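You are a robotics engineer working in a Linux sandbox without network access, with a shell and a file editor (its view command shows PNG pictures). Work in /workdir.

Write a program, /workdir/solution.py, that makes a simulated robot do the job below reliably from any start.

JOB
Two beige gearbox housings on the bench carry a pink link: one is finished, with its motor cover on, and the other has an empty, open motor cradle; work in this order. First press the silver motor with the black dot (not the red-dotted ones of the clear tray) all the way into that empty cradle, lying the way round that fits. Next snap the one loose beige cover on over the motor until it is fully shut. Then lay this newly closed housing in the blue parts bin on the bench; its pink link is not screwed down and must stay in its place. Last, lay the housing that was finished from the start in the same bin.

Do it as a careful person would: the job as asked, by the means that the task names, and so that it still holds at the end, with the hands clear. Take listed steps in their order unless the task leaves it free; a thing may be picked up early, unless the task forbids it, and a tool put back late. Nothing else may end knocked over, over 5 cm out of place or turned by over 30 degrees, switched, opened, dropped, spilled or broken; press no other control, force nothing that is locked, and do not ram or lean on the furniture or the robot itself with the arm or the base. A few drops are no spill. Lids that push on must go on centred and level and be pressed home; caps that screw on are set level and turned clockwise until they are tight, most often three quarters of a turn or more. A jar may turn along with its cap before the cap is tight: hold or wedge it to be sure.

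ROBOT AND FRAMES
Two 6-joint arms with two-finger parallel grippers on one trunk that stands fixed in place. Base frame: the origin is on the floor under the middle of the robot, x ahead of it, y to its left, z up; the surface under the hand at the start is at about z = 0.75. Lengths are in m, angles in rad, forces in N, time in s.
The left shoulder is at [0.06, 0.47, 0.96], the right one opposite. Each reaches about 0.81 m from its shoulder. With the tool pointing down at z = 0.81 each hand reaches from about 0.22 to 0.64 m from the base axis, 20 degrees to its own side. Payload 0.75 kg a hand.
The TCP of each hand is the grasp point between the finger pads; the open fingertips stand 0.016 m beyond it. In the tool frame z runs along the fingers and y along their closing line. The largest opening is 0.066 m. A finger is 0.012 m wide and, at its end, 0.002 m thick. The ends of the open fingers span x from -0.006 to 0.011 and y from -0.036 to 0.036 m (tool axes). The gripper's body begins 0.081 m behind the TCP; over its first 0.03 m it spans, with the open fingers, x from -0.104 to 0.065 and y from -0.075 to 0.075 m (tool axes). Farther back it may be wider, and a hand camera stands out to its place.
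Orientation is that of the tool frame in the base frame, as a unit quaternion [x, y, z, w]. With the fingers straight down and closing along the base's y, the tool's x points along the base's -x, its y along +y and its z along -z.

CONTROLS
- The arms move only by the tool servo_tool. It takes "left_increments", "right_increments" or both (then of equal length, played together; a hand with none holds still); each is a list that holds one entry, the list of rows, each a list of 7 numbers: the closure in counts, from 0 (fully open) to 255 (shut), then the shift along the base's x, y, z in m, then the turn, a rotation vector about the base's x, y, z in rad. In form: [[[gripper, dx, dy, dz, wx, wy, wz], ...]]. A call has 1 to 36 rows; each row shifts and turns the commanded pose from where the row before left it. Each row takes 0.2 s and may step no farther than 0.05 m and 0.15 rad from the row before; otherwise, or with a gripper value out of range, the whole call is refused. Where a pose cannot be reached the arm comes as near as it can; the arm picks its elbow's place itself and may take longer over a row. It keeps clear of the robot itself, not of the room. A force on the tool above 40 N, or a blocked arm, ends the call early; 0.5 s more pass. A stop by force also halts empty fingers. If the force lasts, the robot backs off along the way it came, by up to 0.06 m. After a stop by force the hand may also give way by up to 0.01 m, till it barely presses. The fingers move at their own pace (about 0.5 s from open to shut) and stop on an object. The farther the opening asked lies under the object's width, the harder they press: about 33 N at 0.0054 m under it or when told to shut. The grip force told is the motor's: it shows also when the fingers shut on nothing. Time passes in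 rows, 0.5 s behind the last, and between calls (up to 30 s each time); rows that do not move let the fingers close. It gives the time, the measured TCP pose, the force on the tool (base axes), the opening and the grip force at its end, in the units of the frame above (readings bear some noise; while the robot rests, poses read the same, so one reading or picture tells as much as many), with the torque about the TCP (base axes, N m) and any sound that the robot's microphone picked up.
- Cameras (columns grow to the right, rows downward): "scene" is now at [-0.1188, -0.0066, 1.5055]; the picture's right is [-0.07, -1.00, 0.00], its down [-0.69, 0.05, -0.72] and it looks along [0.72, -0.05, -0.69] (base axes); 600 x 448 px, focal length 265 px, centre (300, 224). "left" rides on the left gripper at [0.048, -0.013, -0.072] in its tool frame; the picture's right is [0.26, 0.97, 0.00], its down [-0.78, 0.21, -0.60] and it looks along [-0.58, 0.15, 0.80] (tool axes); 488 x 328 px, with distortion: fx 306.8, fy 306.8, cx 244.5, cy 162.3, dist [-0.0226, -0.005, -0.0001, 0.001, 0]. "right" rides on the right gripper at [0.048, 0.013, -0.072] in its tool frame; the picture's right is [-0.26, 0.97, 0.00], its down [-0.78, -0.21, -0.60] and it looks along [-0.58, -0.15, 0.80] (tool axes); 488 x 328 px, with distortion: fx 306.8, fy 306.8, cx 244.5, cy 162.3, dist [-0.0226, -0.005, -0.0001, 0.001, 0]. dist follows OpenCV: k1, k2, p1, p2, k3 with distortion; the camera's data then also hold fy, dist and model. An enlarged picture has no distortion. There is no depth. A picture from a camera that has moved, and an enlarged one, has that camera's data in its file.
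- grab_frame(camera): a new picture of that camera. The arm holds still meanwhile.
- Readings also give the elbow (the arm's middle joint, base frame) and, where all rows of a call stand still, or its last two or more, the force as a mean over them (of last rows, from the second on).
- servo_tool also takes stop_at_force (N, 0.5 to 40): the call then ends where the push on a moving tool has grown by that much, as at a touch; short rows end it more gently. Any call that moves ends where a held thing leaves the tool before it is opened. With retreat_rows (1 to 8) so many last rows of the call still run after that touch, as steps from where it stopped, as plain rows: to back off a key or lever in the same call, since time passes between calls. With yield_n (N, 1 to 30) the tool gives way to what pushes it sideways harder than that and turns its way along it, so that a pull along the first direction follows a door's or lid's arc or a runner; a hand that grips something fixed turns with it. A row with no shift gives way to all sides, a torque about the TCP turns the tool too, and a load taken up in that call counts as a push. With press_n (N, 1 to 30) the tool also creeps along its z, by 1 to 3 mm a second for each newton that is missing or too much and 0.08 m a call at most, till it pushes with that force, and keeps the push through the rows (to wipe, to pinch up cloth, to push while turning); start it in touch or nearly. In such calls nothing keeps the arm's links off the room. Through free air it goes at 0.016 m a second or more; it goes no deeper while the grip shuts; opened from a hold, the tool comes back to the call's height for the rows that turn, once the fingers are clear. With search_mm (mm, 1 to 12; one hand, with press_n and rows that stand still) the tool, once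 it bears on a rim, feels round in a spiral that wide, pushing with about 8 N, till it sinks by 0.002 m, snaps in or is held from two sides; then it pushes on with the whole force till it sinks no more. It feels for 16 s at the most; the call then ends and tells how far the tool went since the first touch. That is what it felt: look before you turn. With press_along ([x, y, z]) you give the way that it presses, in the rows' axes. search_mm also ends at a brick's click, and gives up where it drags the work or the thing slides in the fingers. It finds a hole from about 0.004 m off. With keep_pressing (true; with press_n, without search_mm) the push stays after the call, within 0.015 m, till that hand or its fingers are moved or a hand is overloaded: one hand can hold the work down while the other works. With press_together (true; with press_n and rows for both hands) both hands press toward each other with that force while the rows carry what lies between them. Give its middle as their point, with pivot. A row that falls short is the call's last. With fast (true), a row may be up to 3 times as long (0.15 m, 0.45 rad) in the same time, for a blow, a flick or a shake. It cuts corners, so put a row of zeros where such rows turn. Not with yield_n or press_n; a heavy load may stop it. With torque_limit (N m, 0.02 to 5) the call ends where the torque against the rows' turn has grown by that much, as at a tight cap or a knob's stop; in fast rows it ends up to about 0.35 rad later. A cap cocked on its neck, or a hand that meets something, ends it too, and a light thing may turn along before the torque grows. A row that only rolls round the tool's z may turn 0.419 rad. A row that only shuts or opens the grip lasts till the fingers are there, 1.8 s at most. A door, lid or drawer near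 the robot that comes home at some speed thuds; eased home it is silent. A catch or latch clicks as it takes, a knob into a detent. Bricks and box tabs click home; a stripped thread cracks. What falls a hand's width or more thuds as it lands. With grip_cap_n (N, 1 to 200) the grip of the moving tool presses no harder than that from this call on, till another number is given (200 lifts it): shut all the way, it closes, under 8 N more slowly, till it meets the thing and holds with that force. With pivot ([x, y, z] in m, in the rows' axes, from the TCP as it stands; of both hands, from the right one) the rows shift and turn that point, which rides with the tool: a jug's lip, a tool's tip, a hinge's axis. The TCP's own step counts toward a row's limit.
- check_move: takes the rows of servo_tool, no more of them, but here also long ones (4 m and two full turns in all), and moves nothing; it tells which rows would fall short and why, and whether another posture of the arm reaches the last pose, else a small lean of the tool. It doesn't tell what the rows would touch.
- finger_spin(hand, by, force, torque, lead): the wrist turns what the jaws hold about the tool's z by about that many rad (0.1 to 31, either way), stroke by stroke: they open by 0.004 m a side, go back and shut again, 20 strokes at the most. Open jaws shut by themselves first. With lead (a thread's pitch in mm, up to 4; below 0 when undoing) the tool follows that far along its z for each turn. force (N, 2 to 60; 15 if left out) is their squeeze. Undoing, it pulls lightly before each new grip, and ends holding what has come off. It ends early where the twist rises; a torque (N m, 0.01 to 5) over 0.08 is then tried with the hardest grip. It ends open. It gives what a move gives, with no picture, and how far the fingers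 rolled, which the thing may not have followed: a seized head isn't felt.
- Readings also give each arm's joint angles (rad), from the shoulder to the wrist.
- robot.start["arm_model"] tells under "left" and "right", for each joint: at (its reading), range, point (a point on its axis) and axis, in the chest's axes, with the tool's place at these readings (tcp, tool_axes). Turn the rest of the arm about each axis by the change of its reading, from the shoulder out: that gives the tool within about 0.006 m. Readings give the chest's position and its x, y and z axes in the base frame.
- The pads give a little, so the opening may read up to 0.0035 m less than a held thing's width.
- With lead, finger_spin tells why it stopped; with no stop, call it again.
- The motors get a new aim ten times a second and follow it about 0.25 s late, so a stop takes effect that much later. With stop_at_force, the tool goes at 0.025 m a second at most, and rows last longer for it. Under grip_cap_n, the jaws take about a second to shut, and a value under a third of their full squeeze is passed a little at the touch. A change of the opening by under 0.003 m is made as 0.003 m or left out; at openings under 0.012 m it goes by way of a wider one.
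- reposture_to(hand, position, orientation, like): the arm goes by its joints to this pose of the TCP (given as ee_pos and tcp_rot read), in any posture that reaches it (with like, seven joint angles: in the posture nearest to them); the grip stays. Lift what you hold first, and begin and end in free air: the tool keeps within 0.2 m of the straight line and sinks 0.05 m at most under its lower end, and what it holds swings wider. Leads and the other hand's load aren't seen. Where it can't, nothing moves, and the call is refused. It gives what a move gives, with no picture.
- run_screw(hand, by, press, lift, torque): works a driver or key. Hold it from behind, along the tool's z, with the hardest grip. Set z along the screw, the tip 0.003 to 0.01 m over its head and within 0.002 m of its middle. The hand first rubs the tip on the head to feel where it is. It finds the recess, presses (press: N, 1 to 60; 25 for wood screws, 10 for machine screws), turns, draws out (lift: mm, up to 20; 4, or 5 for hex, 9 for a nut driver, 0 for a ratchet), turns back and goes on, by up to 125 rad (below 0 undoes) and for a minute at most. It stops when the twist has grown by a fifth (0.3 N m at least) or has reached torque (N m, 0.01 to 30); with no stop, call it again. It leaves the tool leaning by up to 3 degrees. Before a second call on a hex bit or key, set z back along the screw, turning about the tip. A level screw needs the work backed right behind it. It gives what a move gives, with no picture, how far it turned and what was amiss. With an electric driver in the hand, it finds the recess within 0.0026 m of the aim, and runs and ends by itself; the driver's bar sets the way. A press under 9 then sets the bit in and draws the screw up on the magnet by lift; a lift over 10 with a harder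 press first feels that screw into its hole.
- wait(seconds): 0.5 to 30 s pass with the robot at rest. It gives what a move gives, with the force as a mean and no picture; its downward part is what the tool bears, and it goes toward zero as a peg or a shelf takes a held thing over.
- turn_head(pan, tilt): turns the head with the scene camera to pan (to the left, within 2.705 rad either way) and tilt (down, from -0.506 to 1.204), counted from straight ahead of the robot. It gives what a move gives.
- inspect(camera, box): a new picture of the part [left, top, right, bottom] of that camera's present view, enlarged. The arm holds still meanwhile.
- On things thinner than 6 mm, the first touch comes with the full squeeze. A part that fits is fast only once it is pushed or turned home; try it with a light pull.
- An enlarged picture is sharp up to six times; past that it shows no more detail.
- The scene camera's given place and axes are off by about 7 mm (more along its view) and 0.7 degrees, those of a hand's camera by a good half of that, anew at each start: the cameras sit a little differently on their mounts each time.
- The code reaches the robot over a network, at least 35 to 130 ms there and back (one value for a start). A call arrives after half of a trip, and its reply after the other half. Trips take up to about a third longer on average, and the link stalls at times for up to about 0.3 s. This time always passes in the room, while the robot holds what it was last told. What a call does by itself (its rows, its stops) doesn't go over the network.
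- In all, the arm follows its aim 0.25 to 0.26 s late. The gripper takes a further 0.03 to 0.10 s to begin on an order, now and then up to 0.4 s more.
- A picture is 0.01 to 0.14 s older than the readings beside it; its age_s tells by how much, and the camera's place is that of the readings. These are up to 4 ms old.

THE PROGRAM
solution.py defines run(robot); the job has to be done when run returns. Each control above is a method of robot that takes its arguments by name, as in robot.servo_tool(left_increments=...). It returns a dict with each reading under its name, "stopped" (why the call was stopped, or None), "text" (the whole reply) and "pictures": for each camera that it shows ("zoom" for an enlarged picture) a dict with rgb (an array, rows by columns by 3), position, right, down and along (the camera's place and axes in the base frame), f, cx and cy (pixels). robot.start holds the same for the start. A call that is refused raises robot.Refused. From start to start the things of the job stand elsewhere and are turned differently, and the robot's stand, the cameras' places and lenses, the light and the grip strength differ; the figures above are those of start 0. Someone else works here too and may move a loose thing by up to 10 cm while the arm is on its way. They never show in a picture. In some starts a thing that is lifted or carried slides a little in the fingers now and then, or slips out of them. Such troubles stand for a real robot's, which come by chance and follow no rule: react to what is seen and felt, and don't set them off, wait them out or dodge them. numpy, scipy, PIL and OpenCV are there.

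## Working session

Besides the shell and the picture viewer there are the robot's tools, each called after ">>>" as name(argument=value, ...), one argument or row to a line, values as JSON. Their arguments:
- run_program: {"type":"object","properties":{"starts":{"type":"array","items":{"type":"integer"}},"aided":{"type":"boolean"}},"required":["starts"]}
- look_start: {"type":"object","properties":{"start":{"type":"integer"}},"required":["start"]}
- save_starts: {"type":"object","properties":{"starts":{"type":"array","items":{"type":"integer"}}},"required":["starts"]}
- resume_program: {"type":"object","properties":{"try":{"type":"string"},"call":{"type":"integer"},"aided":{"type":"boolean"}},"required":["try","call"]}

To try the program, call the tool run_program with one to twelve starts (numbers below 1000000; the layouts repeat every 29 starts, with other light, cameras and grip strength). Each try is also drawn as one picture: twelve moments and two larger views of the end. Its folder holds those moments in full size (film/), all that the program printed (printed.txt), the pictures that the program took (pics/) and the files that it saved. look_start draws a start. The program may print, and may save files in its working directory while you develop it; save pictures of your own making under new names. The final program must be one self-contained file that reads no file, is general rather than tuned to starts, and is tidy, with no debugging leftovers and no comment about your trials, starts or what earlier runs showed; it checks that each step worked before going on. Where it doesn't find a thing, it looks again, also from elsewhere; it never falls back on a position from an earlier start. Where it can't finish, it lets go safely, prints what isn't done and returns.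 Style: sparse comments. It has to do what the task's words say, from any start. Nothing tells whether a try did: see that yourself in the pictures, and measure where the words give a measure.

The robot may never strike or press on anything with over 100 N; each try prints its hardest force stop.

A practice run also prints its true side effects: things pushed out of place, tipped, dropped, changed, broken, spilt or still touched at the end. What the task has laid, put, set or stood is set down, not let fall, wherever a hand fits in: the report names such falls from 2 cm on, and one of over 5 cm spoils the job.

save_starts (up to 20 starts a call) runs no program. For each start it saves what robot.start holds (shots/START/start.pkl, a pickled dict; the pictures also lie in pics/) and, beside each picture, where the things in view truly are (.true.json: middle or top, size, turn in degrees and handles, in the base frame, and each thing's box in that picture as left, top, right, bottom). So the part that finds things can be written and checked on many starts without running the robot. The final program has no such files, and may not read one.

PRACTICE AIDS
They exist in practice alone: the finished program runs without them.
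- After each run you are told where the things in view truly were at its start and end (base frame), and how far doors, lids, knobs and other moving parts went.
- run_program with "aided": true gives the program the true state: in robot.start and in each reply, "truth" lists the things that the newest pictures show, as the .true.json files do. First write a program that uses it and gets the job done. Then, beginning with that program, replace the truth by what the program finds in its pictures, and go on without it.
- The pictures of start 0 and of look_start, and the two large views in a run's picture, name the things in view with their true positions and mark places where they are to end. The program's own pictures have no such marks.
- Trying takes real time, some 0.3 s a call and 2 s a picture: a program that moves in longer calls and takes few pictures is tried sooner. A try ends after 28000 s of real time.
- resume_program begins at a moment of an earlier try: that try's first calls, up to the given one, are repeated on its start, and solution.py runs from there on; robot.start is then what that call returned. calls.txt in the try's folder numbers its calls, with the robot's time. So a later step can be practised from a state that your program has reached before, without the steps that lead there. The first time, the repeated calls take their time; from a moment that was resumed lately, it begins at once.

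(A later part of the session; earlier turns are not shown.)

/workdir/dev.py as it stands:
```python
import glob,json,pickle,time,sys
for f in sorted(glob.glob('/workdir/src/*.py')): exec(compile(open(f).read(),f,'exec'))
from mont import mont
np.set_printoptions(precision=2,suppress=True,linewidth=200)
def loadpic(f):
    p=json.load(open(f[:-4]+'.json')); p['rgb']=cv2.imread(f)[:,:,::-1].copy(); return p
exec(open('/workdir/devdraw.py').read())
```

```bash
cd /workdir; cat src/j_steps.py
```

```text
# ---------------------------------------------------------------- the job

RIM, INNER_WALL = 13.4 * MM, 24.4 * MM
RIB_TOP, TUCKED, BARELY_TUCKED = 9.4 * MM, 6 * MM, 7.3 * MM
DIP, PUSH = 0.14, 13 * MM


def dip_side(arm, T):
    """The end of the cradle that is nearer the shoulder."""
    return np.sign((shoulder(arm.side) - T[:3, 3]) @ T[:3, 1])


def gate(side, T, across=0, turn=0):
    """Where the motor enters the cradle of a housing at T, with one end dipped."""
    return T @ MOTOR_SEAT @ pose((across, 0, RIB_TOP), rz(turn) @ rx(-DIP * side))


def ends(off):
    """The heights of the lower and the higher end of a part at this pose relative to its seat."""
    return off[2, 3] + np.array([-12, 12]) * MM * abs(off[2, 1])


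def ready(off, side):
    """Whether the motor's dipped end lies within the cradle and its other end is clear of the ribs."""
    low, high = ends(off)
    return low < RIB_TOP + 0.5 * MM and high > RIB_TOP - 0.3 * MM and side * off[1, 3] < -1 * MM


def tucking(off, side, across):
    """Shifts, along the housing's axes, that bring the dipped end to its ribs, push on, go down and level the motor.

    The push is in line with the housing's middle, so that the housing does not turn."""
    heading = np.array([-0.24, 0.97, 0]) if side > 0 else np.array([0.33, -0.94, 0])
    ahead, top = np.array([0, side, 0]), min(RIB_TOP - 0.2 * MM, off[2, 3])
    marks = [off[:3, 3], np.array([across, 0.5 * side * MM, top])]
    marks.append(marks[-1] + 3.5 * MM * heading)
    marks.append(marks[-1] + 1.5 * MM * ahead + UP * (RIB_TOP - 2.4 * MM - top))
    marks.append(marks[-1] + 2.5 * MM * (ahead + heading) + UP * (TUCKED - marks[-1][2]))
    return np.vstack([np.linspace(A, B, int(norm((B - A) * (1, 1, 2.5)) / (1.2 * MM)) + 2)[1:]
                      for A, B in zip(marks, marks[1:])]) - marks[0]


def engaged(off):
    """Whether a part at this pose relative to its seat lies between its guides."""
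    return np.all(np.abs(off[:2, 3]) < 1.5 * MM) and off[2, 3] < 7.1 * MM and tilt_of(off) < 0.11 and abs(yaw_of(off)) < 0.035


def tucked(off):
    """Whether the held motor is far enough between the cradle's guides to slide home when it is let go."""
    x, y, z = np.abs(off[:3, 3]) / MM
    return z < (7.1 if x < 1.5 else 6.8) and x < 2.2 and y < 1.5 and abs(off[2, 1]) < 0.115 and abs(yaw_of(off)) < 0.035


def fingertips(arm, H):
    half = arm.sense("width") / MM / 2 + 2.3
    return apply(H, box_corners((-5, 5), (-half, half), [0]))


def uphill(T):
    """A small shift towards the higher end of a part that lies aslant."""
    return levelled(T)[:3, 1] * np.clip(0.04 * T[2, 1], -4 * MM, 4 * MM)


def slots(side, turns):
    """Places for a housing across one half of the bin's floor, in the bin's frame."""
    return [pose(np.array([u, v * side, BIN_FLOOR]) * MM, rz(turn * np.pi / 2))
            for turn in turns for u, v in ((-4, 35), (0, 35), (4, 35), (0, 38))]


class Job(Hands):
    def __init__(self, robot):
        super().__init__(robot)
        self.bin_home = None

    def prepare(self):
        for arm in self.rig.arms:
            if arm.mount is None:
                arm.regain()
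                arm.calibrate()
        if any(thing.T is None for thing in self.loose):
            self.locate()
        for arm in self.rig.arms:
            if arm not in self.arms:
                self.true_up(self.use(arm))

    # ------------------------------------------------------------ motor and cover

    def entries(self, part, arm, T, pushes=2):
        """Where the part goes onto a housing at T. For the motor, the housing needs room to be pushed along."""
        if part is self.cover:
            return [T @ part.seat]
        side = dip_side(arm, T)
        S = shifted(T, pushes * PUSH * side * T[:3, 1])
        gap = min(box.gap(apply(S, self.fresh.skin)) for box in self.boxes(self.fresh, self.motor))
        on_bench = min(S[0, 3] - 0.01, (S @ MOTOR_SEAT)[0, 3]) > self.scout.edge + 0.012
        return [gate(side, T)] if on_bench and gap > 2 * MM else []

    def awkwardness(self, T):
        """How hard it is to fit the parts that are still loose to the housing at T."""
        boxes = self.boxes(self.fresh, self.motor, self.cover)
        return max(min([cost for arm in self.arms for S in self.entries(part, arm, T)
                        for (_, grip), cost in holds([arm], part, S, boxes).items() if not grip.makeshift], default=np.inf)
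                   for part in (self.motor, self.cover) if part in self.loose)

    def gauge(self, arm, span=8 * MM):
        """The held part's pose relative to its seat, by sight."""
        view = arm.look(apply(arm.now() @ inv(arm.hold), arm.load.model.hull), 22 * MM)
        self.feel(arm, view)
        self.fresh.put(self.fresh.T)
        return inv(self.sight(arm, self.fresh, span, view) @ arm.load.seat) @ arm.now() @ inv(arm.hold)

    def line_up(self, arm, wanted, within):
        """Brings the held part to a pose relative to its seat, to within so many mm along the housing's axes."""
        within = np.array(within) * MM
        for _ in range(8):
            off = self.gauge(arm)
            miss = inv(wanted) @ off
            if np.all(np.abs(miss[:3, 3]) < 1.3 * within) and norm(rotvec(miss)) < 0.025:
                return off
            goal = arm.now() @ inv(arm.hold) @ inv(miss) @ arm.hold
            if leeway(arm.solve(goal)) < -0.02:
                raise Trouble(f"the {arm.load.name} sits in the fingers so that its seat is out of reach")
            if miss[2, 3] > 6 * MM or norm(rotvec(miss)) > 0.04:
                arm.move(raised(goal, 1.5 * MM), pace=0.01)
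            arm.settle(goal, within[[1, 0, 2]])
        raise Trouble(f"the {arm.load.name} does not come over its seat")

    def draw_out(self, arm):
        """Lifts the held part off the housing. If the housing comes along, it lowers both again and returns False."""
        H, T = arm.now(), self.fresh.T
        arm.move(raised(H, 8 * MM), pace=0.004, free=False)
        arm.settle(raised(H, 8 * MM), np.array([5, 5, 2]) * MM)
        view = arm.look(apply(T @ arm.load.seat, arm.load.model.hull), 30 * MM).without(self.load_hull(arm))
        found = max((search(view, self.fresh.model, S, 8 * MM, [0], (20, 20, 3, 0.1, 0.1, 0.5))
                     for S in (T, arm.now() @ inv(H) @ T)), key=lambda f: f.score)
        if found.score < 0.5 or (found.T @ arm.load.seat - T @ arm.load.seat)[2, 3] < 3.5 * MM:
            return True
        arm.move(H, pace=0.004, free=False)
        return False

    def tuck_motor(self, arm):
        """The motor's dipped end pushes the housing along by the cradle's ribs, while its other end sinks past the ribs opposite.

        Each new go allows for the sideways drift and the turn seen in the last."""
        side = dip_side(arm, self.fresh.T)
        across, turn = (0.8 * MM, -0.008) if side > 0 else (-0.7 * MM, 0.012)
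        for _ in range(8):
            T, sinking = self.fresh.T, arm.sinking()
            if not self.entries(self.motor, arm, T, 1):
                raise Trouble("the housing has no room to slide")
            drift = T[:3, 0] * (sinking @ T[:3, 0])
            hover = arm.swung(gate(side, T, across, turn) @ arm.hold, -4 * MM * side * T[:3, 1])
            hover = shifted(hover, -(5 * sinking + 2.5 * drift) * MM)
            off = self.line_up(arm, inv(T @ MOTOR_SEAT) @ hover @ inv(arm.hold), (0.9, 0.9, 1.2))
            if fingertips(arm, MOTOR_SEAT @ pose(UP * BARELY_TUCKED, rx(-DIP / 2 * side)) @ arm.hold)[:, 2].min() < RIM + 0.3 * MM:
                raise Trouble("the motor sits too deep in the fingers")
            arm.sink(off[2, 3] - RIB_TOP)
            off = self.gauge(arm)
            if ready(off, side):
                arm.sweep(tucking(off, side, across) @ self.fresh.T[:3, :3].T)
                self.fresh.put(shifted(self.fresh.T, (arm.now() @ inv(arm.hold) - self.fresh.T @ MOTOR_SEAT)[:3, 3] * (1, 1, 0)))
                off = self.gauge(arm, 0.012)
                across = np.clip(across - 0.3 * off[0, 3], -2 * MM, 2 * MM)
                turn = np.clip(turn - 0.3 * yaw_of(off), -0.02, 0.02)
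            if tucked(off) or not self.draw_out(arm):
                return
        raise Trouble("the motor does not go between the cradle's ribs")

    def poise_cover(self, arm):
        self.line_up(arm, pose(np.array([0, -0.4, 7]) * MM), (0.5, 0.45, 1))
        self.fresh.model = HOUSING_BASE

    def leave(self, arm):
        """Lets the part go over its seat. Fingers that would open against the housing's wall first rise over it."""
        part, grip, H = arm.load, arm.grip, inv(self.fresh.T) @ arm.now()
        tips, height = fingertips(arm, H), (inv(part.seat) @ H @ inv(arm.hold))[2, 3]
        within_wall = np.abs(tips[:, 0]).max() < INNER_WALL + 0.6 * MM
        rise = min(RIM + 1.1 * MM - tips[:, 2].min(), BARELY_TUCKED - height) if within_wall else 0
        for _ in range(4):
            if rise > 0.4 * MM:
                arm.settle(raised(arm.now(), rise), np.array([1.2, 1.2, 0.3]) * MM)
            part.put(arm.now() @ inv(arm.hold))
            arm.let_go(grip.release)
            if arm.sense("width") > grip.release - 0.65 * MM:
                break
            arm.grasp(part, grip)
            rise = 1.2 * MM
        else:
            raise Trouble("the fingers are caught in the housing")
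        self.loose = [thing for thing in self.loose if thing is not part]
        arm.move(raised(arm.now(), 0.022), pace=0.01)

    def examine(self, part):
        """Stands a hand over the seat, ready to push, and measures how the part lies on it."""
        S, boxes = self.fresh.T @ part.seat, self.boxes(self.fresh)
        arm, push = min(itertools.product(self.arms, part.pushes), key=lambda way: (
            2 * way[1].cost + effort(way[0], S @ way[1].G, 0.06, boxes) + norm(way[0].solve(S @ way[1].G) - way[0].joints())))
        self.use(arm).spread(0.06)
        arm.travel(self.vantage(arm, S @ push.G, 0.06))
        hull = apply(part.T, part.model.hull)
        view = arm.look(apply(S, part.model.hull), 35 * MM)
        self.fresh.put(self.fresh.T)
        S = self.sight(arm, self.fresh, 0.012, view.without([hull], 2 * MM)) @ part.seat
        found = max((fit(view, part.model, S @ pose(UP * h * MM, rx(a)), (4, 2.5, 1.5, 0.9, 0.6, 0.5), (10, 10, 10, 0.2, 0.2, 0.2))
                     for h in (0, 3, 6, 9) for a in (0, 0.2, -0.2)), key=lambda f: f.score)
        if found.score < 0.5:
            self.loose.append(part)
            raise Trouble(f"the {part.name} is not on the housing")
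        part.put(found.T)
        return arm, push, inv(S) @ found.T

    def press(self, arm, part, push, most):
        """Pushes, nearer the part's higher end, harder step by step till it has snapped in and bears a firm push."""
        H = shifted(self.fresh.T @ part.seat @ push.G, uphill(part.T))
        top = max(0, (part.T @ push.G - H)[2, 3]) + 9 * MM * abs(part.T[2, 1])
        arm.spread(push.width)
        arm.move(raised(H, top + 6 * MM), within=1 * MM)
        arm.move(raised(H, top + 1 * MM), pace=0.004, free=False)
        for force in range(0, 24, 3):
            arm.bear_on(H, force)
            if arm.sense("mean force")[2] > (14 if self.rig.snapped else most):
                break
        arm.move(raised(H, 0.02), pace=0.008, free=False)

    def retake(self, arm, part):
        """Lifts a part that lies askew off the housing and puts it on the bench."""
        boxes = self.boxes(self.fresh)
        grip = min(part.grips, key=lambda g: g.cost + 50 * g.makeshift + effort(arm, part.T @ g.G, g.release, boxes)
                   + 2 * norm(arm.solve(part.T @ g.G) - arm.joints()))
        H = shifted(part.T @ grip.G, uphill(part.T))
        H[2, 3] = max(H[2, 3], BENCH + 15.5 * MM)
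        arm.spread(grip.release + 3 * MM)
        arm.move(raised(H, 0.016), within=0.6 * MM)
        arm.move(H, pace=0.005, free=False)
        arm.grasp(part, grip)
        if not self.draw_out(arm):
            return self.leave(arm)
        arm.move(raised(H, 0.025), pace=0.008)
        self.feel(arm)
        self.set_down(arm)

    def mount(self, part, enter):
        presses = 0
        for _ in range(9):
            if part in self.loose:
                self.fresh.model = HOUSING_OPEN
                self.improve(self.fresh, self.awkwardness)
                arm, _ = self.bring(part, lambda: self.route(part, lambda arm: self.entries(part, arm, self.fresh.T), self.fresh))
                self.rig.snapped, presses = False, 0
                self.gauge(arm, 0.025)
                enter(arm)
                self.leave(arm)
            arm, push, off = self.examine(part)
            flush = off[2, 3] < 1.3 * MM and norm(rotvec(off)) < 0.05
            if presses > 0 and flush and self.rig.snapped or presses > 1 and (flush or self.rig.snapped):
                self.rig.snapped = False
                return
            if self.rig.snapped or engaged(off) and presses < 2:
                self.press(arm, part, push, 22 + 5 * presses)
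                presses += 1
            else:
                self.retake(arm, part)
        raise Trouble(f"the {part.name} does not snap in")

    def seat_motor(self):
        self.mount(self.motor, self.tuck_motor)

    def snap_cover(self):
        self.mount(self.cover, self.poise_cover)
        self.fresh.model = HOUSING_SHUT

    # ------------------------------------------------------------ the bin

    def berths(self, housing):
        """Free places in the bin. The loose link points to the wall, away from the fingers that bring the second housing."""
        places = slots(1, [1]) + slots(-1, [-1]) if housing is self.fresh else slots(1, (1, -1)) + slots(-1, (1, -1))
        taken = self.bin.boxes(np.eye(4))
        return [S for S in places if min(box.gap(apply(S, housing.skin)) for box in taken) > 4 * MM]

    def plan_slide(self, goal):
        boxes = self.boxes(self.bin)
        plans = [Plan(cost + effort(arm, goal @ grip.G, grip.release, boxes), arm, grip, goal)
                 for (arm, grip), cost in holds(self.arms, self.bin, self.bin.T, boxes).items()
                 if self.bin.T[0, :3] @ grip.G[:3, 3] < -0.05]
        return min((p for p in plans if p.cost < np.inf), key=lambda p: p.cost, default=None)

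    def slide_bin(self, goal):
        """Slides the bin along the bench by its near wall."""
        known = self.bin.T
        arm = self.take(self.bin, lambda: (self.plan_slide(goal), True))[0].arm
        if self.bin_home is None:
            self.bin_home, goal = levelled(self.bin.T), shifted(levelled(self.bin.T), (goal - known)[:3, 3])
        H = goal @ arm.hold
        H[2, 3] = arm.now()[2, 3]
        arm.move(H, pace=0.009, free=False)
        self.bin.put(levelled(arm.now() @ inv(arm.hold)))
        arm.let_go(arm.grip.release)
        arm.move(raised(H, 0.04), pace=0.015)
        self.sight(arm, self.bin, 0.02)
        if apart(self.bin.T, goal)[0] > 0.015:
            raise Trouble("the bin has not come along")

    def fetch_bin(self):
        """Draws the bin nearer where the hands would not reach well into it, and clears its way first."""
        housings = [housing for housing in (self.fresh, self.finished) if housing in self.loose]
        sides = [side for side in (1, -1) if all(side * place[1, 3] < 0 for place in self.bin.contents.values())]

        def swept(B):
            return [Box(blend(self.bin.T, B, t), self.bin.bounds) for t in np.linspace(0, 1, 4)]

        def hindrance(housing, S, B):
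            if min(box.gap(apply(S, housing.skin)) for box in swept(B)) < 0.015:
                return np.inf
            return min(holds(self.arms, housing, S, self.bin.boxes(B) + self.boxes(housing, self.bin)).values(), default=np.inf)

        def cost(pull):
            B = shifted(self.bin.T, (-pull, 0, 0))
            walls = self.bin.boxes(B)
            reach = max((min(grip.cost + effort(arm, B @ S @ grip.G, grip.release, walls, LIFTS[-1])
                             for S in slots(side, [side]) for arm in self.arms for grip in self.fresh.grips) for side in sides), default=0)
            return 1.5 * reach + 25 * pull + (6 if self.bin_home is not None else 2) * (pull > 0) \
                + sum(min(hindrance(housing, housing.T, B), 4) for housing in housings)

        def onward(housing, S):
            boxes, places = self.bin.boxes(goal) + self.boxes(housing, self.bin), [goal @ P for P in self.berths(housing)]
            plan = direct(housing, S, holds(self.arms, housing, S, boxes), lambda arm: places, boxes, boxes, LIFTS[-1])
            return hindrance(housing, S, goal) + (plan.cost if plan else 20)

        for pull in itertools.takewhile(bool, sorted(np.arange(0, 0.2, 0.015), key=cost)):
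            goal = shifted(self.bin.T, (-pull, 0, 0))
            self.keep_free = swept(goal)
            for housing in housings:
                if hindrance(housing, housing.T, goal) > 6:
                    self.improve(housing, functools.partial(onward, housing))
            self.keep_free = []
            if all(hindrance(housing, housing.T, goal) < np.inf for housing in housings) and self.plan_slide(goal):
                return self.slide_bin(goal)

    def stow(self, housing):
        def places(arm):
            return [self.bin.T @ S for S in self.berths(housing)]

        def planner():
            """The arm that is to lay the housing in the bin first measures the bin with its hand empty."""
            plan, last = self.route(housing, places)
            if plan and last and self.bin.witness is not plan.arm:
                self.use(plan.arm).spread(OPEN)
                plan.arm.travel(raised(plan.goal @ plan.grip.G, LIFTS[-1]))
                self.sight(plan.arm, self.bin, 0.03)
                plan, last = self.route(housing, places)
            return plan, last

        if housing in self.loose:
            self.fetch_bin()
            self.bin.witness, before = None, self.scout.glance(self.bin)
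            arm, goal = self.bring(housing, planner)
            if apart(before, self.scout.glance(self.bin))[0] > 8 * MM:
                raise Trouble("the bin has been moved")
            self.feel(arm)
            self.lay(arm, goal, stow=True)
            self.sight(arm, housing, 0.012)
        else:
            self.find_in_bin(housing)
        self.bin.contents[housing] = inv(self.bin.T) @ housing.T

    def find_in_bin(self, housing):
        T = self.bin.T @ self.bin.contents[housing]
        arm, grip = min(itertools.product(self.arms, housing.grips[:2 * len(TILTS)]), key=lambda way: (
            way[1].cost + effort(way[0], raised(T @ way[1].G, LIFTS[-1]), OPEN, self.boxes(), 0)))
        self.use(arm).spread(OPEN)
        arm.travel(raised(T @ grip.G, LIFTS[-1]))
        housing.put(T)
        self.sight(arm, housing, 0.04)

    def stow_fresh(self):
        if self.fresh in self.loose:
            self.locate()
        self.stow(self.fresh)

    def stow_finished(self):
        self.stow(self.finished)

    def return_bin(self):
        if self.bin_home is not None and apart(self.bin.T, self.bin_home)[0] > 0.012:
            self.slide_bin(self.bin_home)
        for arm in self.rig.arms:
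            arm.park()

    # ------------------------------------------------------------ mishaps

    def free_hands(self):
        for arm in self.rig.arms:
            thing = arm.load
            if thing and (arm, arm.grip) not in thing.spurned:
                thing.spurned.append((arm, arm.grip))
            if thing and thing is not self.bin and arm.filled():
                if isinstance(thing, Part) and apart(arm.now(), self.fresh.T @ thing.seat)[0] < 0.018 and not self.draw_out(arm):
                    self.leave(arm)
                    continue
                arm.move(raised(arm.now(), 0.015), pace=0.008, free=False)
                self.set_down(arm)
            elif arm.closure == 255:
                if thing:
                    thing.put(levelled(arm.now() @ inv(arm.hold)))
                arm.let_go(arm.grip.release)

    def recover(self):
        """Empties the hands and finds the things again. What is not on the bench is looked for where it was going."""
        self.keep_free = []
        self.free_hands()
        for housing in [housing for housing in self.bin.contents if housing.witness is None]:
            del self.bin.contents[housing]
            self.loose.append(housing)
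        missing = self.scout.survey(self.loose)
        for thing in [thing for thing in self.loose if thing is not self.bin and thing.T is not None]:
            if isinstance(thing, Part):
                if thing in missing and self.fresh.T is not None:
                    self.loose.remove(thing)
            elif self.bin.T is not None and self.bin.covers(thing.T):
                self.loose.remove(thing)
                self.bin.contents[thing] = inv(self.bin.T) @ raised(levelled(thing.T), BIN_FLOOR * MM)
                thing.witness = None

    def manage(self, step, tries=10):
        for attempt in range(tries):
            try:
                if attempt:
                    self.recover()
                step()
                return True
            except Trouble as trouble:
                print(trouble)
        return False

    def give_up(self):
        if not self.manage(self.free_hands, 2):
            for arm in self.rig.arms:
                self.manage(arm.lower_and_open, 1)
        if not self.manage(self.return_bin, 3):
            for arm in self.rig.arms:
                self.manage(arm.park, 1)


def run(robot):
    job = Job(robot)
    steps = [(job.prepare, "find the parts"),
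             (job.seat_motor, "press the motor into the cradle"),
             (job.snap_cover, "snap the cover on"),
             (job.stow_fresh, "lay the newly closed housing in the bin"),
             (job.stow_finished, "lay the finished housing in the bin"),
             (job.return_bin, "put the bin back and draw the hands away")]
    while steps and job.manage(steps[0][0]):
        steps.pop(0)
    if steps:
        job.give_up()
        print("Not done:", "; ".join(what for _, what in steps))
```

```bash
cd /workdir; cat src/e_arm.py src/f_things.py src/g_plan.py; cat exp31.py; cat show.py
```

```text
# ---------------------------------------------------------------- arms

OPEN = 66 * MM
TRAVEL = BENCH + 0.11
JOINT_FRICTION = np.array([0.0028, 0.022, 0.009, 0.0015, 0.003, 0.005])
STIFFNESS = np.array([200, 200, 220, 50, 50, 50])
PRELOAD = np.array([0.001, 0.013, 0.003, 0, 0, 0])
SHOULDER, WRIST_JOINTS = np.eye(6)[1], np.arange(6) > 2
WRIST_SLACK = np.array([0, 0, 0, 0.003, 0.007, 0])
CREEP = np.array([0.001, 0.0025, 0.0015, 0.004, 0.004, 0.005])
ERROR_SPREAD = np.array([0.02, 0.012, 0.015, 0.05, 0.05, 0.05, 0.015, 0.015, 0.002])


def fewest_joints(A, wanted):
    """Solves A x = wanted nearly enough, with as few of the three unknowns as will do."""
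    for count in range(4):
        options = [np.linalg.lstsq(A * np.isin(range(3), used), wanted, rcond=1e-3)[0].round(6)
                   for used in itertools.combinations(range(3), count)]
        x = min(options, key=lambda x: norm(A @ x - wanted))
        if np.abs(A @ x - wanted).max() < 0.7:
            break
    return x


class Arm:
    """Poses are those of the point between the fingertips, corrected for the joints' offsets as far as learnt."""

    def __init__(self, rig, name):
        self.rig, self.name, self.side = rig, name, SIDE[name]
        self.error, self.sightings = np.zeros(9), []
        self.closure, self.load, self.hold, self.grip = 0, None, None, None
        self.aim = pose(self.now()[:3, 3], DOWN)
        self.lead = np.column_stack([np.zeros(6), JOINT_FRICTION])
        self.doubt = np.array([np.diag([0.01, 0.15 * b]) ** 2 for b in JOINT_FRICTION])
        self.lens = self.mount = self.white = None

    def sense(self, what):
        return self.rig.reading[f"{self.name}_{what}"]

    def reported(self):
        return pose(self.sense("ee_pos"), Rotation.from_quat(self.sense("tcp_rot")).as_matrix()) @ TIP

    def joints(self):
        q = np.delete(self.sense("joint angles"), 2)
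        J = jacobian(q, self.side)
        return q + J.T @ np.linalg.solve(J @ J.T + 0.3 * np.eye(3), (self.reported() - forward(q, self.side))[:3, 3])

    def at(self, q, error):
        return shifted(forward(q + error[:6], self.side), error[6:])

    def now(self):
        return self.at(self.joints(), self.error)

    def solve(self, T):
        return inverse(shifted(T, -self.error[6:]), self.side) - self.error[:6]

    def regain(self):
        """Sets the commanded pose anew where the hand is, with the elbow not quite stretched."""
        q = self.joints() + self.lead[:, 0]
        T = forward(q + max(0, ELBOW_BEND + 0.3 - q[2]) * np.array([0, -0.5, 1, 0, -0.5, 0]), self.side)
        with contextlib.suppress(Trouble):
            reply = self.rig.call("reposture_to", hand=self.name, position=(T @ inv(TIP))[:3, 3].tolist(),
                                  orientation=Rotation.from_matrix(T[:3, :3]).as_quat().tolist(),
                                  like=list(map(float, self.sense("joint angles"))))
            self.aim = self.reported() if reply["stopped"] else T

    def play(self, aims, **options):
        rows = []
        for T in aims:
            A, B = self.aim @ inv(TIP), T @ inv(TIP)
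            step = np.r_[(B - A)[:3, 3], rotvec(B[:3, :3] @ A[:3, :3].T)]
            n = int(max(norm(step[:3]) / 0.049, norm(step[3:]) / 0.148)) + 1
            rows += [[self.closure, *map(float, step / n)]] * n
            self.aim = T
        for i in range(0, len(rows), 36):
            reply = self.rig.call("servo_tool", **{self.name + "_increments": [rows[i:i + 36]]}, **options)
            why = reply["stopped"] or "out of reach" in reply["text"] and "it falls short"
            if why:
                strained = "force" in why and self.joints()[2] < ELBOW_BEND + 0.7 and abs(self.sense("force")[2]) < 15
                self.aim = self.reported()
                self.regain()
                raise (Strain if strained else Trouble)(f"the {self.name} arm stopped: {why}")

    def follow(self, poses, free=True, retries=3):
        """Each joint's command leads it by its sag and friction, both learnt from the moves through free air."""
        start = q = self.joints()
        way, aims = np.zeros(6), []
        for T in poses:
            goal = np.clip(self.solve(T), LOWEST + [0, 0, ELBOW_BEND + 0.12, 0, 0, 0], HIGHEST)
            way = np.where(np.abs(goal - q) > 4e-4, np.sign(goal - q), way)
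            q = goal
            aims.append(q + self.lead[:, 0] + way * self.lead[:, 1])
        try:
            self.play([forward(a, self.side) for a in aims + aims[-1:] + [q + self.lead[:, 0]]])
        except Strain:
            if not retries:
                raise
            passed = np.argmin([apart(self.now(), T) @ np.array([1, 0.1]) for T in poses])
            return self.follow(poses[passed:], free, retries - 1)
        reached = self.joints()
        self.doubt[:, 0, 0] += (0.015 * norm((reached - start)[1:])) ** 2 + 0.0003 ** 2
        for j in np.flatnonzero(WRIST_JOINTS | (way != 0) & (np.abs(reached - start) > 0.01)) if free else ():
            h = np.array([1, way[j]])
            gain = self.doubt[j] @ h / (h @ self.doubt[j] @ h + 0.0018 ** 2)
            self.lead[j] += gain * np.clip(aims[-1][j] - reached[j] - h @ self.lead[j], -0.02, 0.02)
            self.doubt[j] -= np.outer(gain, h @ self.doubt[j])

    def line(self, A, B, pace):
        """Poses from A to B: the tip goes straight, the hand turns as its joints do, eased in and out."""
        qa, qb = self.solve(A), self.solve(B)
        swing = np.abs(qb - qa).max()
        n = max(1, int(np.ceil(1.3 * max(apart(A, B)[0] / pace, swing / (4 * pace)) - 0.2)))
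        t = np.arange(1, n) / n
        return [pose(A[:3, 3] + s * (B - A)[:3, 3],
                     (blend(A, B, s) if swing < 0.6 else self.at(qa + s * (qb - qa), self.error))[:3, :3])
                for s in t - 0.3 * np.sin(2 * np.pi * t) / (2 * np.pi)] + [B]

    def move(self, *goals, pace=0.03, within=None, free=True):
        stops = [self.now(), *goals]
        self.follow([T for A, B in zip(stops, stops[1:]) for T in self.line(A, B, pace)], free)
        if within is not None:
            self.settle(goals[-1], within)

    def urge(self, change, rows=1):
        command = inverse(self.aim, self.side)
        self.play([forward(command + change * min(k / rows, 1), self.side) for k in range(1, rows + 2)])

    def sinking(self):
        """The tip's way for each unit of depth when the shoulder alone lowers it."""
        way = jacobian(self.joints(), self.side)[:, 1]
        return way / -way[2]

    def sink(self, depth):
        """Lowers the tip by the shoulder alone, which keeps its way straight; gives up at a light push."""
        level, lever = self.now()[2, 3] - depth, -jacobian(self.joints(), self.side)[2, 1]
        self.urge(SHOULDER * (PRELOAD + max(0, depth - 2 * MM) / lever), 3)
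        for _ in range(14):
            if self.now()[2, 3] < level + 0.5 * MM:
                break
            self.urge(SHOULDER * 0.8 * MM / lever)
        self.urge(-SHOULDER * PRELOAD)

    def swung(self, T, shift):
        """The pose that the wrist alone makes of T to shift the tip sideways."""
        lever = T[:3, :3] @ (TIP[:3, 3] + UP * WRIST)
        axis = np.cross(UP, shift) / lever[2]
        return pose(T[:3, 3] + (rot(axis) - np.eye(3)) @ lever, rot(axis) @ T[:3, :3])

    def sweep(self, shifts):
        """One unbroken move through the given shifts of the tip: sideways by the wrist, downward by the shoulder."""
        here, sinking, lever = self.now(), self.sinking(), -jacobian(self.joints(), self.side)[2, 1]
        start, aims, depth = inverse(self.aim, self.side), [], 0
        for shift in shifts:
            depth = max(depth, (self.swung(here, shift) - here)[2, 3] - shift[2])
            command = inverse(self.swung(self.aim, shift - depth * sinking), self.side)
            command += np.clip(command - start, -WRIST_SLACK, WRIST_SLACK)
            command[1] += depth / lever + PRELOAD[1] * min(1, 0.7 + depth / MM)
            aims.append(forward(command, self.side))
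        self.play(aims + aims[-1:])
        self.urge(-PRELOAD * SHOULDER)

    def settle(self, goal, within):
        """Creeps to within the given distances along the goal's axes: a joint that is off is urged till it gives."""
        within = np.broadcast_to(within, 3)
        way, slack = np.zeros(6), 1
        for _ in range(28):
            q, miss = self.joints(), (goal - self.now())[:3, 3]
            step = self.solve(goal) - q
            lag = inverse(self.aim, self.side) - q - self.lead[:, 0]
            if norm(miss) > 0.025 or np.abs(step).max() > 0.25 or np.abs(lag).max() > 0.06:
                break
            step[3:] *= np.abs(step[3:]) > slack * (0.01 + 6 * within.min())
            if np.all(np.abs(miss @ goal[:3, :3]) < slack * within) and not step[3:].any():
                if not way.any():
                    return
                self.urge(-way * PRELOAD)
                way, slack = np.zeros(6), 1.6
                continue
            J = goal[:3, :3].T @ jacobian(q, self.side) / within[:, None]
            step[:3] = fewest_joints(J[:, :3], miss @ goal[:3, :3] / within - J[:, 3:] @ step[3:])
            change, way, slack = np.sign(step) - way, np.sign(step), 1
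            try:
                self.urge(np.where(change, change * PRELOAD + 0.8 * step, way * CREEP))
            except Strain:
                way = np.zeros(6)
        self.follow([self.now()], free=False)
        if apart(self.now(), goal)[0] > within.max() + 3 * MM:
            self.regain()
            raise Trouble(f"the {self.name} hand does not get to its place")

    def bear_on(self, goal, force):
        """Aims at goal, and beyond it by as much as the joints give under a downward force."""
        q = self.solve(goal)
        way = np.sign(q - self.solve(raised(goal, 0.01))) * [0, 1, 0.5, 0, 0, 0]
        give = -force * jacobian(q, self.side)[2] / STIFFNESS
        self.play([blend(self.aim, forward(q + self.lead[:, 0] + way * self.lead[:, 1] + give, self.side), t) for t in (0.5, 1, 1, 1)])

    def travel(self, goal, within=None):
        here = self.now()
        shift, turn = apart(here, goal)
        near = shift < 0.05 and turn < 0.3 and min(here[2, 3], goal[2, 3]) > BENCH + 0.028
        via = [raised(T, TRAVEL - T[2, 3]) for T in (here, goal) if T[2, 3] < TRAVEL - 0.01 and not near]
        self.move(*via, goal, pace=0.036, within=within)

    def park(self):
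        home = pose((0.3, -0.47 * self.side, BENCH + 0.16), rz(0.8 * self.side) @ DOWN)
        if apart(self.now(), home)[0] > 0.05:
            self.travel(home)

    def spread(self, width):
        self.closure = int(np.clip(round(255 * (1 - width / OPEN)), 0, 255))

    def grasp(self, thing, grip):
        closure, self.closure, self.grip = self.closure, 255, grip
        self.play([self.aim] * 4, grip_cap_n=thing.force)
        if not self.filled():
            self.let_go(OPEN * (1 - closure / 255))
            raise Trouble(f"the fingers missed the {thing.name}")
        self.load, self.hold = thing, inv(thing.T) @ self.now()

    def filled(self):
        return max(self.grip.width - 4.5 * MM, 1 * MM) < self.sense("width") < self.grip.width + 2 * MM

    def let_go(self, width):
        self.spread(width)
        self.load = self.hold = None
        self.play([self.aim] * 2)

    def lower_and_open(self):
        """Goes straight down until the load rests on something, and lets go."""
        if self.load:
            drop = (self.now() @ inv(self.hold))[2, 3] - BENCH
            with contextlib.suppress(Trouble):
                self.play([raised(self.aim, -drop - 4 * MM)], stop_at_force=15)
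            if (self.now() @ inv(self.hold))[2, 3] > BENCH + 0.02 and self.sense("force")[2] < 8:
                raise Trouble(f"the {self.load.name} cannot be set down")
            self.let_go(self.grip.release)

    def eye(self, T):
        """What the hand's camera would cover with the hand at T."""
        return Camera(T @ self.mount, *self.lens)

    def look(self, points=None, margin=6 * MM):
        """An enlarged picture round the given points, with the fingers masked."""
        here = self.now()
        picture = self.rig.enlarged(self.name, self.eye(here), points, margin, 3)
        view = View(picture, here @ self.mount, self.white)
        return view.without([apply(here, X) for X in finger_hulls(self.sense("width"))])

    def calibrate(self):
        """Finds the camera's true place from the fingertips in its picture."""
        view = View(self.rig.robot.grab_frame(camera=self.name)["pictures"][self.name])
        self.lens, self.mount, self.white = (view.f, view.c, view.size), inv(self.reported()) @ view.T, view.white
        for turn in (0.7, 0.7, -2.1, 0):
            here, view = self.now(), self.look()
            view.hidden[:] = 0
            model = fingertip_model(self.sense("width"))
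            best = max((fit(view, model, here @ pose(np.array(d) * MM), (7, 5, 3, 2, 1, 0.6, 0.5),
                            (10, 10, 10, 0.006, 0.006, 0.006), here)
                        for d in itertools.product((-8, 0, 8), (-5, 5), (-8, 0, 8))), key=lambda f: f.score)
            if best.score > 0.8:
                self.mount = inv(best.T) @ view.T
                return
            self.move(pose(here[:3, 3], rz(-turn * self.side) @ here[:3, :3]))
        raise Trouble(f"the {self.name} camera does not show the fingertips clearly")

    def learn(self, T, level, before, trust=1.0):
        """Refits the offsets to a thing seen at T that lies flat at a known level, and returns its corrected pose.

        before: the number of an earlier sighting of it in the same place, or its pose in the scene camera."""
        relative = inv(self.now()) @ T
        self.sightings.append((self.joints(), relative, level, before, trust))

        def misfit(error):
            places = [self.at(q, error) @ C for q, C, *_ in self.sightings]
            rows = [error / ERROR_SPREAD]
            for S, (_, _, z, other, weight) in zip(places, self.sightings):
                rows.append(weight * np.r_[(S[2, 3] - z) / MM, S[:2, 2] / 0.008])
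                if other is not None:
                    other, spread = (places[other], 1) if isinstance(other, int) else (other, 5)
                    rows.append(weight / spread * np.r_[(S - other)[:2, 3] / MM, wrap(yaw_of(S) - yaw_of(other)) / 0.005])
            return np.concatenate(rows)

        self.error = least_squares(misfit, self.error, x_scale=ERROR_SPREAD, loss="soft_l1", f_scale=1.5, ftol=1e-4).x
        return self.now() @ relative


class Rig:
    def __init__(self, robot):
        self.robot, self.reading, self.snapped = robot, robot.start, False
        self.arms = [Arm(self, name) for name in SIDE]

    def call(self, control, **arguments):
        try:
            self.reading = getattr(self.robot, control)(**arguments)
        except self.robot.Refused as refusal:
            raise Trouble(f"{control} was refused: {refusal}")
        self.snapped |= "snap" in str(self.reading.get("heard"))
        return self.reading

    def enlarged(self, name, camera, points, margin, most):
        size = camera.size
        box = np.r_[0, 0, size]
        if points is not None:
            uv = np.clip(camera.project(points), 0, size)
            low, high = uv.min(0), uv.max(0)
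            part = ((high - low + 2 * margin * camera.scale(points.mean(0))) / size).max()
            half = size * np.clip(part, 1 / most, 1) / 2
            middle = np.clip((low + high) / 2, half, size - half)
            box = np.r_[middle - half, middle + half]
        return self.robot.inspect(camera=name, box=box.round().astype(int).tolist())["pictures"]["zoom"]


# ---------------------------------------------------------------- things, and the ways to hold them

TILTS = np.radians([0, 7, -7, 14, -14, 20, -20, 25, -25])
STEEP = np.radians([32, -32, 40, -40])


class Box:
    def __init__(self, T, bounds):
        corners = box_corners(*bounds)
        self.T, self.corners = T, apply(T, corners)
        self.inward = inv(T @ pose(corners.mean(0)))
        self.half = np.ptp(corners, axis=0) / 2

    def gap(self, points):
        return (np.abs(apply(self.inward, points)) - self.half).max(1).min()


class Grip:
    """The hand's pose in a thing's frame; width, opening and release are the fingers' gaps, in mm."""

    def __init__(self, point, closing, tilt, gaps, cost, lean, makeshift):
        self.G = pose(np.array(point) * MM, rz(closing - np.pi / 2) @ rx(lean) @ ry(tilt) @ DOWN)
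        self.width, self.opening, self.release = np.array(gaps) * MM
        self.cost, self.makeshift = cost + (tilt / (0.2 if tilt > 0 else 0.14)) ** 2, makeshift


def grips(point, closing, gaps, cost=0.0, leans=(0.0,), tilts=TILTS, makeshift=False, poor_view=0.0):
    """A makeshift grip only moves the thing to a better place. poor_view: the cost of having the camera on the thing's +y side."""
    return [Grip(point, closing + flip, tilt, gaps, cost + extra, lean, makeshift)
            for flip, extra in ((0, poor_view), (np.pi, 0)) for tilt in tilts for lean in leans]


class Thing:
    def __init__(self, name, model, bounds, holds, force=25):
        self.name, self.model, self.bounds, self.grips, self.force = name, model, bounds, holds, force
        self.T = self.charted = self.witness = None
        self.seen, self.spurned = {}, []
        self.skin = np.vstack([box_corners(np.linspace(*bounds[0], 6), np.linspace(*bounds[1], 9), bounds[2])])

    def put(self, T, charted=False):
        self.T, self.charted, self.witness, self.seen = T, T if charted else None, None, {}

    def boxes(self, T=None):
        return [Box(self.T if T is None else T, self.bounds)]

    def distrust(self, arm, grip):
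        """The added cost of a grip that is like those that have failed."""
        return sum(max(0, 5 - 6 * apart(other.G, grip.G)[1]) for hand, other in self.spurned if hand is arm)


class Bin(Thing):
    def __init__(self):
        x, y = BIN_HALF
        by_walls = [g for s in (-1, 1) for aside in (0, -22, 22)
                    for point, closing in (((s * (x - 1.5), aside), 0), ((aside, s * (y - 1.5)), np.pi / 2))
                    for g in grips((*point, BIN_RIM - 16), closing, (BIN_WALL, 30, 24), abs(aside) / 5, tilts=np.r_[TILTS, STEEP[:2]])]
        super().__init__("blue bin", BIN, ((-x, x), (-y, y), (0, BIN_RIM)), by_walls, 8)
        self.contents = {}

    def covers(self, T):
        return np.all(np.abs((inv(self.T) @ T)[:2, 3]) < BIN_HALF * MM)

    def boxes(self, T=None):
        (x, y), z, T = BIN_HALF, (0, BIN_RIM), self.T if T is None else T
        walls = [Box(T, bounds) for s in (-1, 1) for bounds in
                 (((s * x, s * (x - BIN_WALL)), (-y, y), z), ((-x, x), (s * y, s * (y - BIN_WALL)), z))]
        return walls + [Box(T @ place, thing.bounds) for thing, place in self.contents.items()]


class Part(Thing):
    """A thing that snaps into its seat on the housing when fingertips, span mm apart, push on its top."""

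    def __init__(self, name, model, bounds, holds, seat, span):
        super().__init__(name, model, bounds, holds)
        self.seat, self.pushes = seat, grips((0, 0, bounds[2][1]), 0, (span, span, span), poor_view=1.5)


def new_motor():
    return Part("motor", MOTOR, ((-10, 10), (-20, 16), (0, 15)),
                [g for tilt in TILTS for g in grips((0, 0, 6.4 + 3 * abs(tilt)), 0, (20, 32, 23), tilts=[tilt])]
                + grips((0, 0, 6.4), 0, (20, 32, 26), 6, leans=(0.2, -0.2), makeshift=True)
                + grips((0, 0, 5), 0, (20, 32, 26), tilts=STEEP, makeshift=True)
                + grips((0, -2, 4), np.pi / 2, (35, 48, 46), 14, tilts=np.r_[TILTS[3:], STEEP], makeshift=True), MOTOR_SEAT, 6)


def new_cover():
    return Part("cover", COVER, ((-27.5, 27.5), (-19.5, 17.6), (0, 12.5)),
                grips((0, -7, 6.5), 0, (52, 64, 59), poor_view=8)
                + grips((0, -7, 7), 0, (52, 64, 59), tilts=STEEP, makeshift=True)
                + grips((0, -1, 7), np.pi / 2, (36, 48, 46), 8, tilts=np.r_[TILTS, STEEP], makeshift=True), COVER_SEAT, 26)


def new_housing(name, model):
    by_gearbox = [g for tilt in np.r_[TILTS, STEEP] for g in grips(
        (10, -39, 13.5 + 5 * abs(np.sin(tilt))), np.pi / 2, (41, 50, 48), 6, tilts=[tilt], makeshift=abs(tilt) > 0.3)]
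    return Thing(name, model, ((-26, 31.5), (-60, 60), (0, 22.3)), grips((0, -11, 4.5), 0, (52, 64, 57)) + by_gearbox)


# ---------------------------------------------------------------- choosing arm, grip and way

PLATFORM = Box(np.eye(4), ((-300, 168), (-800, 800), (500, 890)))
LIFTS = (32 * MM, 60 * MM, 95 * MM)


@functools.lru_cache(None)
def hand_points(width):
    half = width / MM / 2
    points = [(e * min(5 + 0.3 * back, 29), s * (half + t * min(2.3 + 0.34 * back, 25.5)), -back)
              for back in range(0, 93, 4) for s in (-1, 1) for e, t in ((-1, 0), (1, 0), (-1, 1), (0, 1), (1, 1))]
    return np.vstack([np.array(points) * MM,
                      box_corners(np.linspace(-40, 20, 6), np.linspace(-75, 75, 13), [-92]),
                      box_corners((-40, 20), (-75, 0, 75), [-120]),
                      box_corners((37, 48, 62), (-25, -8, 8, 25), (-85, -105)),
                      box_corners(np.linspace(-115, -40, 7), (-30, 0, 30), [-110])])


def room(arm, T, width, boxes, load=None, least=0.0):
    """The arm's leeway at T, and the hand's distance from the given boxes and the robot's body."""
    q = arm.solve(T)
    if leeway(q) < least:
        return -1, 0
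    points = hand_points(width)
    gap = PLATFORM.gap(apply(forward(q, arm.side), points)) + 2 * MM
    points = apply(T, points if load is None else np.vstack([points, load]))
    return leeway(q), min([gap] + [box.gap(points) for box in boxes])


def effort(arm, T, width, boxes, above=0.04):
    play, gap = room(arm, T, width, boxes)
    play = min(play, leeway(arm.solve(raised(T, above))) + 0.07)
    if play < 0.1 or gap < 3 * MM:
        return np.inf
    return (max(0, 0.45 - play) / 0.14) ** 2 + (max(0, 12 * MM - gap) / (4 * MM)) ** 2


def ways(A, B):
    """Level ways from one hand pose to another, turning either way round: on the go, first or last."""
    turn = yaw_of(B[:3, :3] @ A[:3, :3].T)
    far = norm((B - A)[:3, 3])
    for turn in (turn, turn - np.copysign(2 * np.pi, turn)):
        unturned = pose(B[:3, 3], rz(-turn) @ B[:3, :3])
        go, spin = far / 0.025, abs(turn) / 0.12
        for legs in ([(1, 1, max(go, spin))], [(0, 1, spin), (1, 1, go)], [(1, 0, go), (1, 1, spin)]):
            marks = [np.zeros(2)]
            for *end, rows in legs:
                marks += list(np.linspace(marks[-1], end, int(rows) + 2)[1:])
            yield [pose(blend(A, B, s)[:3, 3], rz(turn * r) @ blend(A, unturned, r)[:3, :3]) for s, r in marks]


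def carry_path(arm, thing, hold, width, A, B, boxes):
    """Poses that take a held thing from A to above B, as low as what lies on the way allows."""
    bare = inv(hold)
    load, least = apply(bare, thing.skin), min(0.02, leeway(arm.solve(A)) - 0.08)
    for way in ways(A, B):
        joints = np.array([arm.solve(T) for T in way])
        if np.abs(np.diff(joints, axis=0)).max() > 1:
            continue
        lifts, path = [h for h in LIFTS if BENCH + h > (A @ bare)[2, 3] - 0.02 or h == LIFTS[-1]], []
        for T in way:
            while lifts:
                S = raised(T, BENCH + lifts[0] - (T @ bare)[2, 3])
                play, gap = room(arm, S, width, boxes, load, least)
                if play > least and gap > (3 if T is way[0] or not lifts[1:] else 8) * MM:
                    break
                lifts.pop(0)
            if not lifts:
                break
            last = path[-1] if path else A
            rise = S[2, 3] - last[2, 3]
            if rise > 0.01:
                path += [raised(last, h) for h in np.linspace(0, rise, int(rise / 0.02) + 2)[1:]]
            path.append(S)
        else:
            return path
    return None


class Plan:
    def __init__(self, cost, arm, grip, goal):
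        self.cost, self.arm, self.grip, self.goal = cost, arm, grip, goal


def holds(arms, thing, T, boxes):
    """The cost of each arm and grip that can take the thing from T."""
    costs = {(arm, grip): grip.cost + thing.distrust(arm, grip) + effort(arm, T @ grip.G, grip.opening, boxes)
             for arm in arms for grip in thing.grips}
    return {key: cost for key, cost in costs.items() if cost < np.inf}


def direct(thing, T, takes, goals, boxes, on_the_way, above=0.04):
    """The cheapest plan that brings the thing from T to one of an arm's goals in one grip.

    A thing that is to end aslant is best held so that the hand then stands upright."""
    plans = [Plan(cost + effort(arm, goal @ grip.G, grip.release, boxes, above)
                  + 0.3 * norm(arm.solve(goal @ grip.G) - arm.solve(T @ grip.G))
                  + 12 * (tilt_of(goal) > 0.05) * (np.pi - tilt_of(goal @ grip.G)), arm, grip, goal)
             for (arm, grip), cost in takes.items() for goal in goals(arm)]
    for plan in sorted((p for p in plans if p.cost < np.inf), key=lambda p: p.cost)[:6]:
        G = plan.grip.G
        if carry_path(plan.arm, thing, G, plan.grip.width, T @ G, plan.goal @ G, on_the_way):
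            return plan
    return None

_wrap(Hands,'swing',lambda s,r,arm:f'{r:.2f} {_last()}')
def _run(robot):
    job=Job(robot); arm=job.rig.arms[0]; job.arms=[arm]
    arm.error=np.array([-0.0015707963267948964, -0.0024434609527920616, -0.003839724354387525, -0.009948376736367677, 0.024434609527920613, 0.01815142422074103, 0.01176, -0.00545, -0.0010500000000000002]); arm.mount=np.array([[-0.25854580958097995, -0.7750791126640825, -0.5765469915453333, 0.05155767905130962], [0.9659893641202774, -0.2101103378730669, -0.15072555962865003, 0.012626392479166637], [-0.004314250180518724, -0.5959077235870701, 0.8030413265920104, -0.09052492905843312], [0.0, 0.0, 0.0, 1.0]]); arm.white=np.array([229.,235,245],np.float32)
    arm.lens=(306.8,np.array([244.,162.]),np.array([488,328])); arm.aim=np.array([[0.027092099135052554, -0.9994227801200763, 0.020496944687300303, 0.3696924152764839], [-0.9986133135582711, -0.026132897850359476, 0.04570034610496122, -0.04647942101243731], [-0.04513832239491234, -0.02170664015918736, -0.9987448891605767, 0.860444825404014], [0.0, 0.0, 0.0, 1.0]])
    arm.lead[:,0]=[0,-0.02,0,0,-0.005,0]
    job.fresh.model=HOUSING_SHUT; job.fresh.put(lying(0.2922,-0.2376,np.radians(177.6)))
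    job.finished.put(lying(0.321,0.1306,np.radians(150.3))); job.bin.put(lying(0.4143,-0.0688,np.radians(90.2)))
    job.loose=[job.bin,job.fresh,job.finished]
    arm.load,arm.hold,arm.grip,arm.closure=job.fresh,np.array([[-0.0034431157814422404, 0.9999784357621743, -0.005592223560515888, -0.00010814099531808452], [0.9999909799515116, 0.0034291434940207145, -0.0025061904382729853, -0.013318957241742951], [-0.0024869598571467203, -0.005600802222237523, -0.9999812228462776, 0.00526094522676146], [0.0, 0.0, 0.0, 1.0]]),job.fresh.grips[0],255
    job.swing(arm)
    try: job.feel(arm)
    except Trouble as e: say('feel',e)
    arm.hold=np.array([[-0.0034431157814422404, 0.9999784357621743, -0.005592223560515888, -0.00010814099531808452], [0.9999909799515116, 0.0034291434940207145, -0.0025061904382729853, -0.013318957241742951], [-0.0024869598571467203, -0.005600802222237523, -0.9999812228462776, 0.00526094522676146], [0.0, 0.0, 0.0, 1.0]])
    job.scout.aim(0.05,0.7)
    P=apply(job.fresh.T,job.fresh.model.hull)
    f0=Arm.follow
    def fol(self,poses,*a,**k):
        if len(poses)==15:
            for part in (poses[:5],poses[5:10],poses[10:]):
                job.scout.look(P,0.09); f0(self,part,*a,**k); say('part',_ps(self.now()),_ps(part[-1]),self.sense('force'),self.sense('width'))
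            job.scout.look(P,0.09)
        else: f0(self,poses,*a,**k)
    Arm.follow=fol
    job.free_hands()
    job.sight(arm,job.fresh,0.03)
    arm.park(); job.scout.look(P,0.05)
import sys; sys.path.insert(0,'/workdir')
from dev import *
import glob as G
run=sorted(G.glob('/workdir/runs/*_start'+sys.argv[1]))[-1] if '_' not in sys.argv[1] else '/workdir/runs/'+sys.argv[1]
L=pickle.load(open(run+'/log.pkl','rb')); ims=[]; raw='raw' in sys.argv; a=[x for x in sys.argv[2:] if x!='raw']; s=float(a[0])
for k in a[1:]:
  for n in (range(int(k.split('-')[0]),int(k.split('-')[1])+1) if '-' in k else [int(k)]):
    r=L['views'][n]; v=View(r,r['T'],r['white']); fits=[]
    for name,(T,sc,c,h) in r['fits'].items():
        if name in globals() and not raw: fits.append((globals()[name],T)); v.hidden=np.unpackbits(h)[:v.hidden.size].reshape(v.hidden.shape) if len(fits)==1 else v.hidden&np.unpackbits(h)[:v.hidden.size].reshape(v.hidden.shape)
    im=draw(v,fits,s); cv2.putText(im,str(n),(4,18),0,0.6,(0,255,255),2); ims.append(im)
mont(ims,'/workdir/v/a.png',min(len(ims),max(1,int(1600/ims[0].shape[1]))),1)
```

```bash
cd /workdir; cat runs/053_start709/log.txt | cut -c1-220 | head -60; python3 show.py 709 0.8 0-6 raw
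```

```text
 379.3 swing -1.70 v0  
 379.3 feel TROUBLE the housing with the loose link does not sit right in the fingers v1 HOUSING_SHUT 0.24/187 tips 0.27/221
 379.3 feel the housing with the loose link does not sit right in the fingers
 385.4 swing -1.70 v3  
 387.5 part (292.8 -233.8 845.1 | 95.3 t10.9) (292.1 -235.6 842.2 | 92.2 t11.6) [-2.7, -5.0, 0.8] 0.0481
 389.5 !! None ['heard: pop']
 389.5 part (295.9 -250.1 843.2 | 93.5 t27.7) (291.5 -251.2 831.8 | 89.3 t28.3) [-0.6, -0.6, 20.7] 0.0481
 390.6 !! stopped in row 3 (right hand): the force on the tool passed its limit at 40 N (the readings are from after the stop); the commanded pose is now the measured one []
 391.4 lay TROUBLE the right arm stopped: stopped in row 3 (right hand): the force on the tool passed its limit at 40 N (the readings are from after the stop); the commanded pose is now the measured one v6 
 391.4 Traceback (most recent call last):
  File "solution.py", line 2037, in run
    try: _run(robot)
         ~~~~^^^^^^^
  File "solution.py", line 2074, in _run
    job.free_hands()
    ~~~~~~~~~~~~~~^^
  File "solution.py", line 1916, in free_hands
    self.set_down(arm)
    ~~~~~~~~~~~~~^^^^^
  File "solution.py", line 1487, in set_down
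    return self.lay(arm, S, swing=self.swing(arm))
           ~~~~~~~~^^^^^^^^^^^^^^^^^^^^^^^^^^^^^^^
  File "solution.py", line 2009, in g
    try: r=f(self,*a,**k)
           ~^^^^^^^^^^^^^
  File "solution.py", line 1467, in lay
    self.roll_down(arm, goal, swing)
    ~~~~~~~~~~~~~~^^^^^^^^^^^^^^^^^^
  File "solution.py", line 1458, in roll_down
    arm.move(raised(path[0], 0.012), pace=0.012, within=2 * MM)
    ~~~~~~~~^^^^^^^^^^^^^^^^^^^^^^^^^^^^^^^^^^^^^^^^^^^^^^^^^^^
  File "solution.py", line 629, in move
    self.follow([T for A, B in zip(stops, stops[1:]) for T in self.line(A, B, pace)], free)
    ~~~~~~~~~~~^^^^^^^^^^^^^^^^^^^^^^^^^^^^^^^^^^^^^^^^^^^^^^^^^^^^^^^^^^^^^^^^^^^^^^^^^^^^
  File "solution.py", line 2070, in fol
    job.scout.look(P,0.09); f0(self,part,*a,**k); say('part',_ps(self.now()),_ps(part[-1]),self.sense('force'),self.sense('width'))
                            ~~^^^^^^^^^^^^^^^^^^
  File "solution.py", line 603, in follow
    self.play([forward(a, self.side) for a in aims + aims[-1:] + [q + self.lead[:, 0]]])
    ~~~~~~~~~^^^^^^^^^^^^^^^^^^^^^^^^^^^^^^^^^^^^^^^^^^^^^^^^^^^^^^^^^^^^^^^^^^^^^^^^^^^
  File "solution.py", line 591, in play
    raise (Strain if strained else Trouble)(f"the {self.name} arm stopped: {why}")
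<run_path>.Trouble: the right arm stopped: stopped in row 3 (right hand): the force on the tool passed its limit at 40 N (the readings are from after the stop); the commanded pose is now the measured one
```

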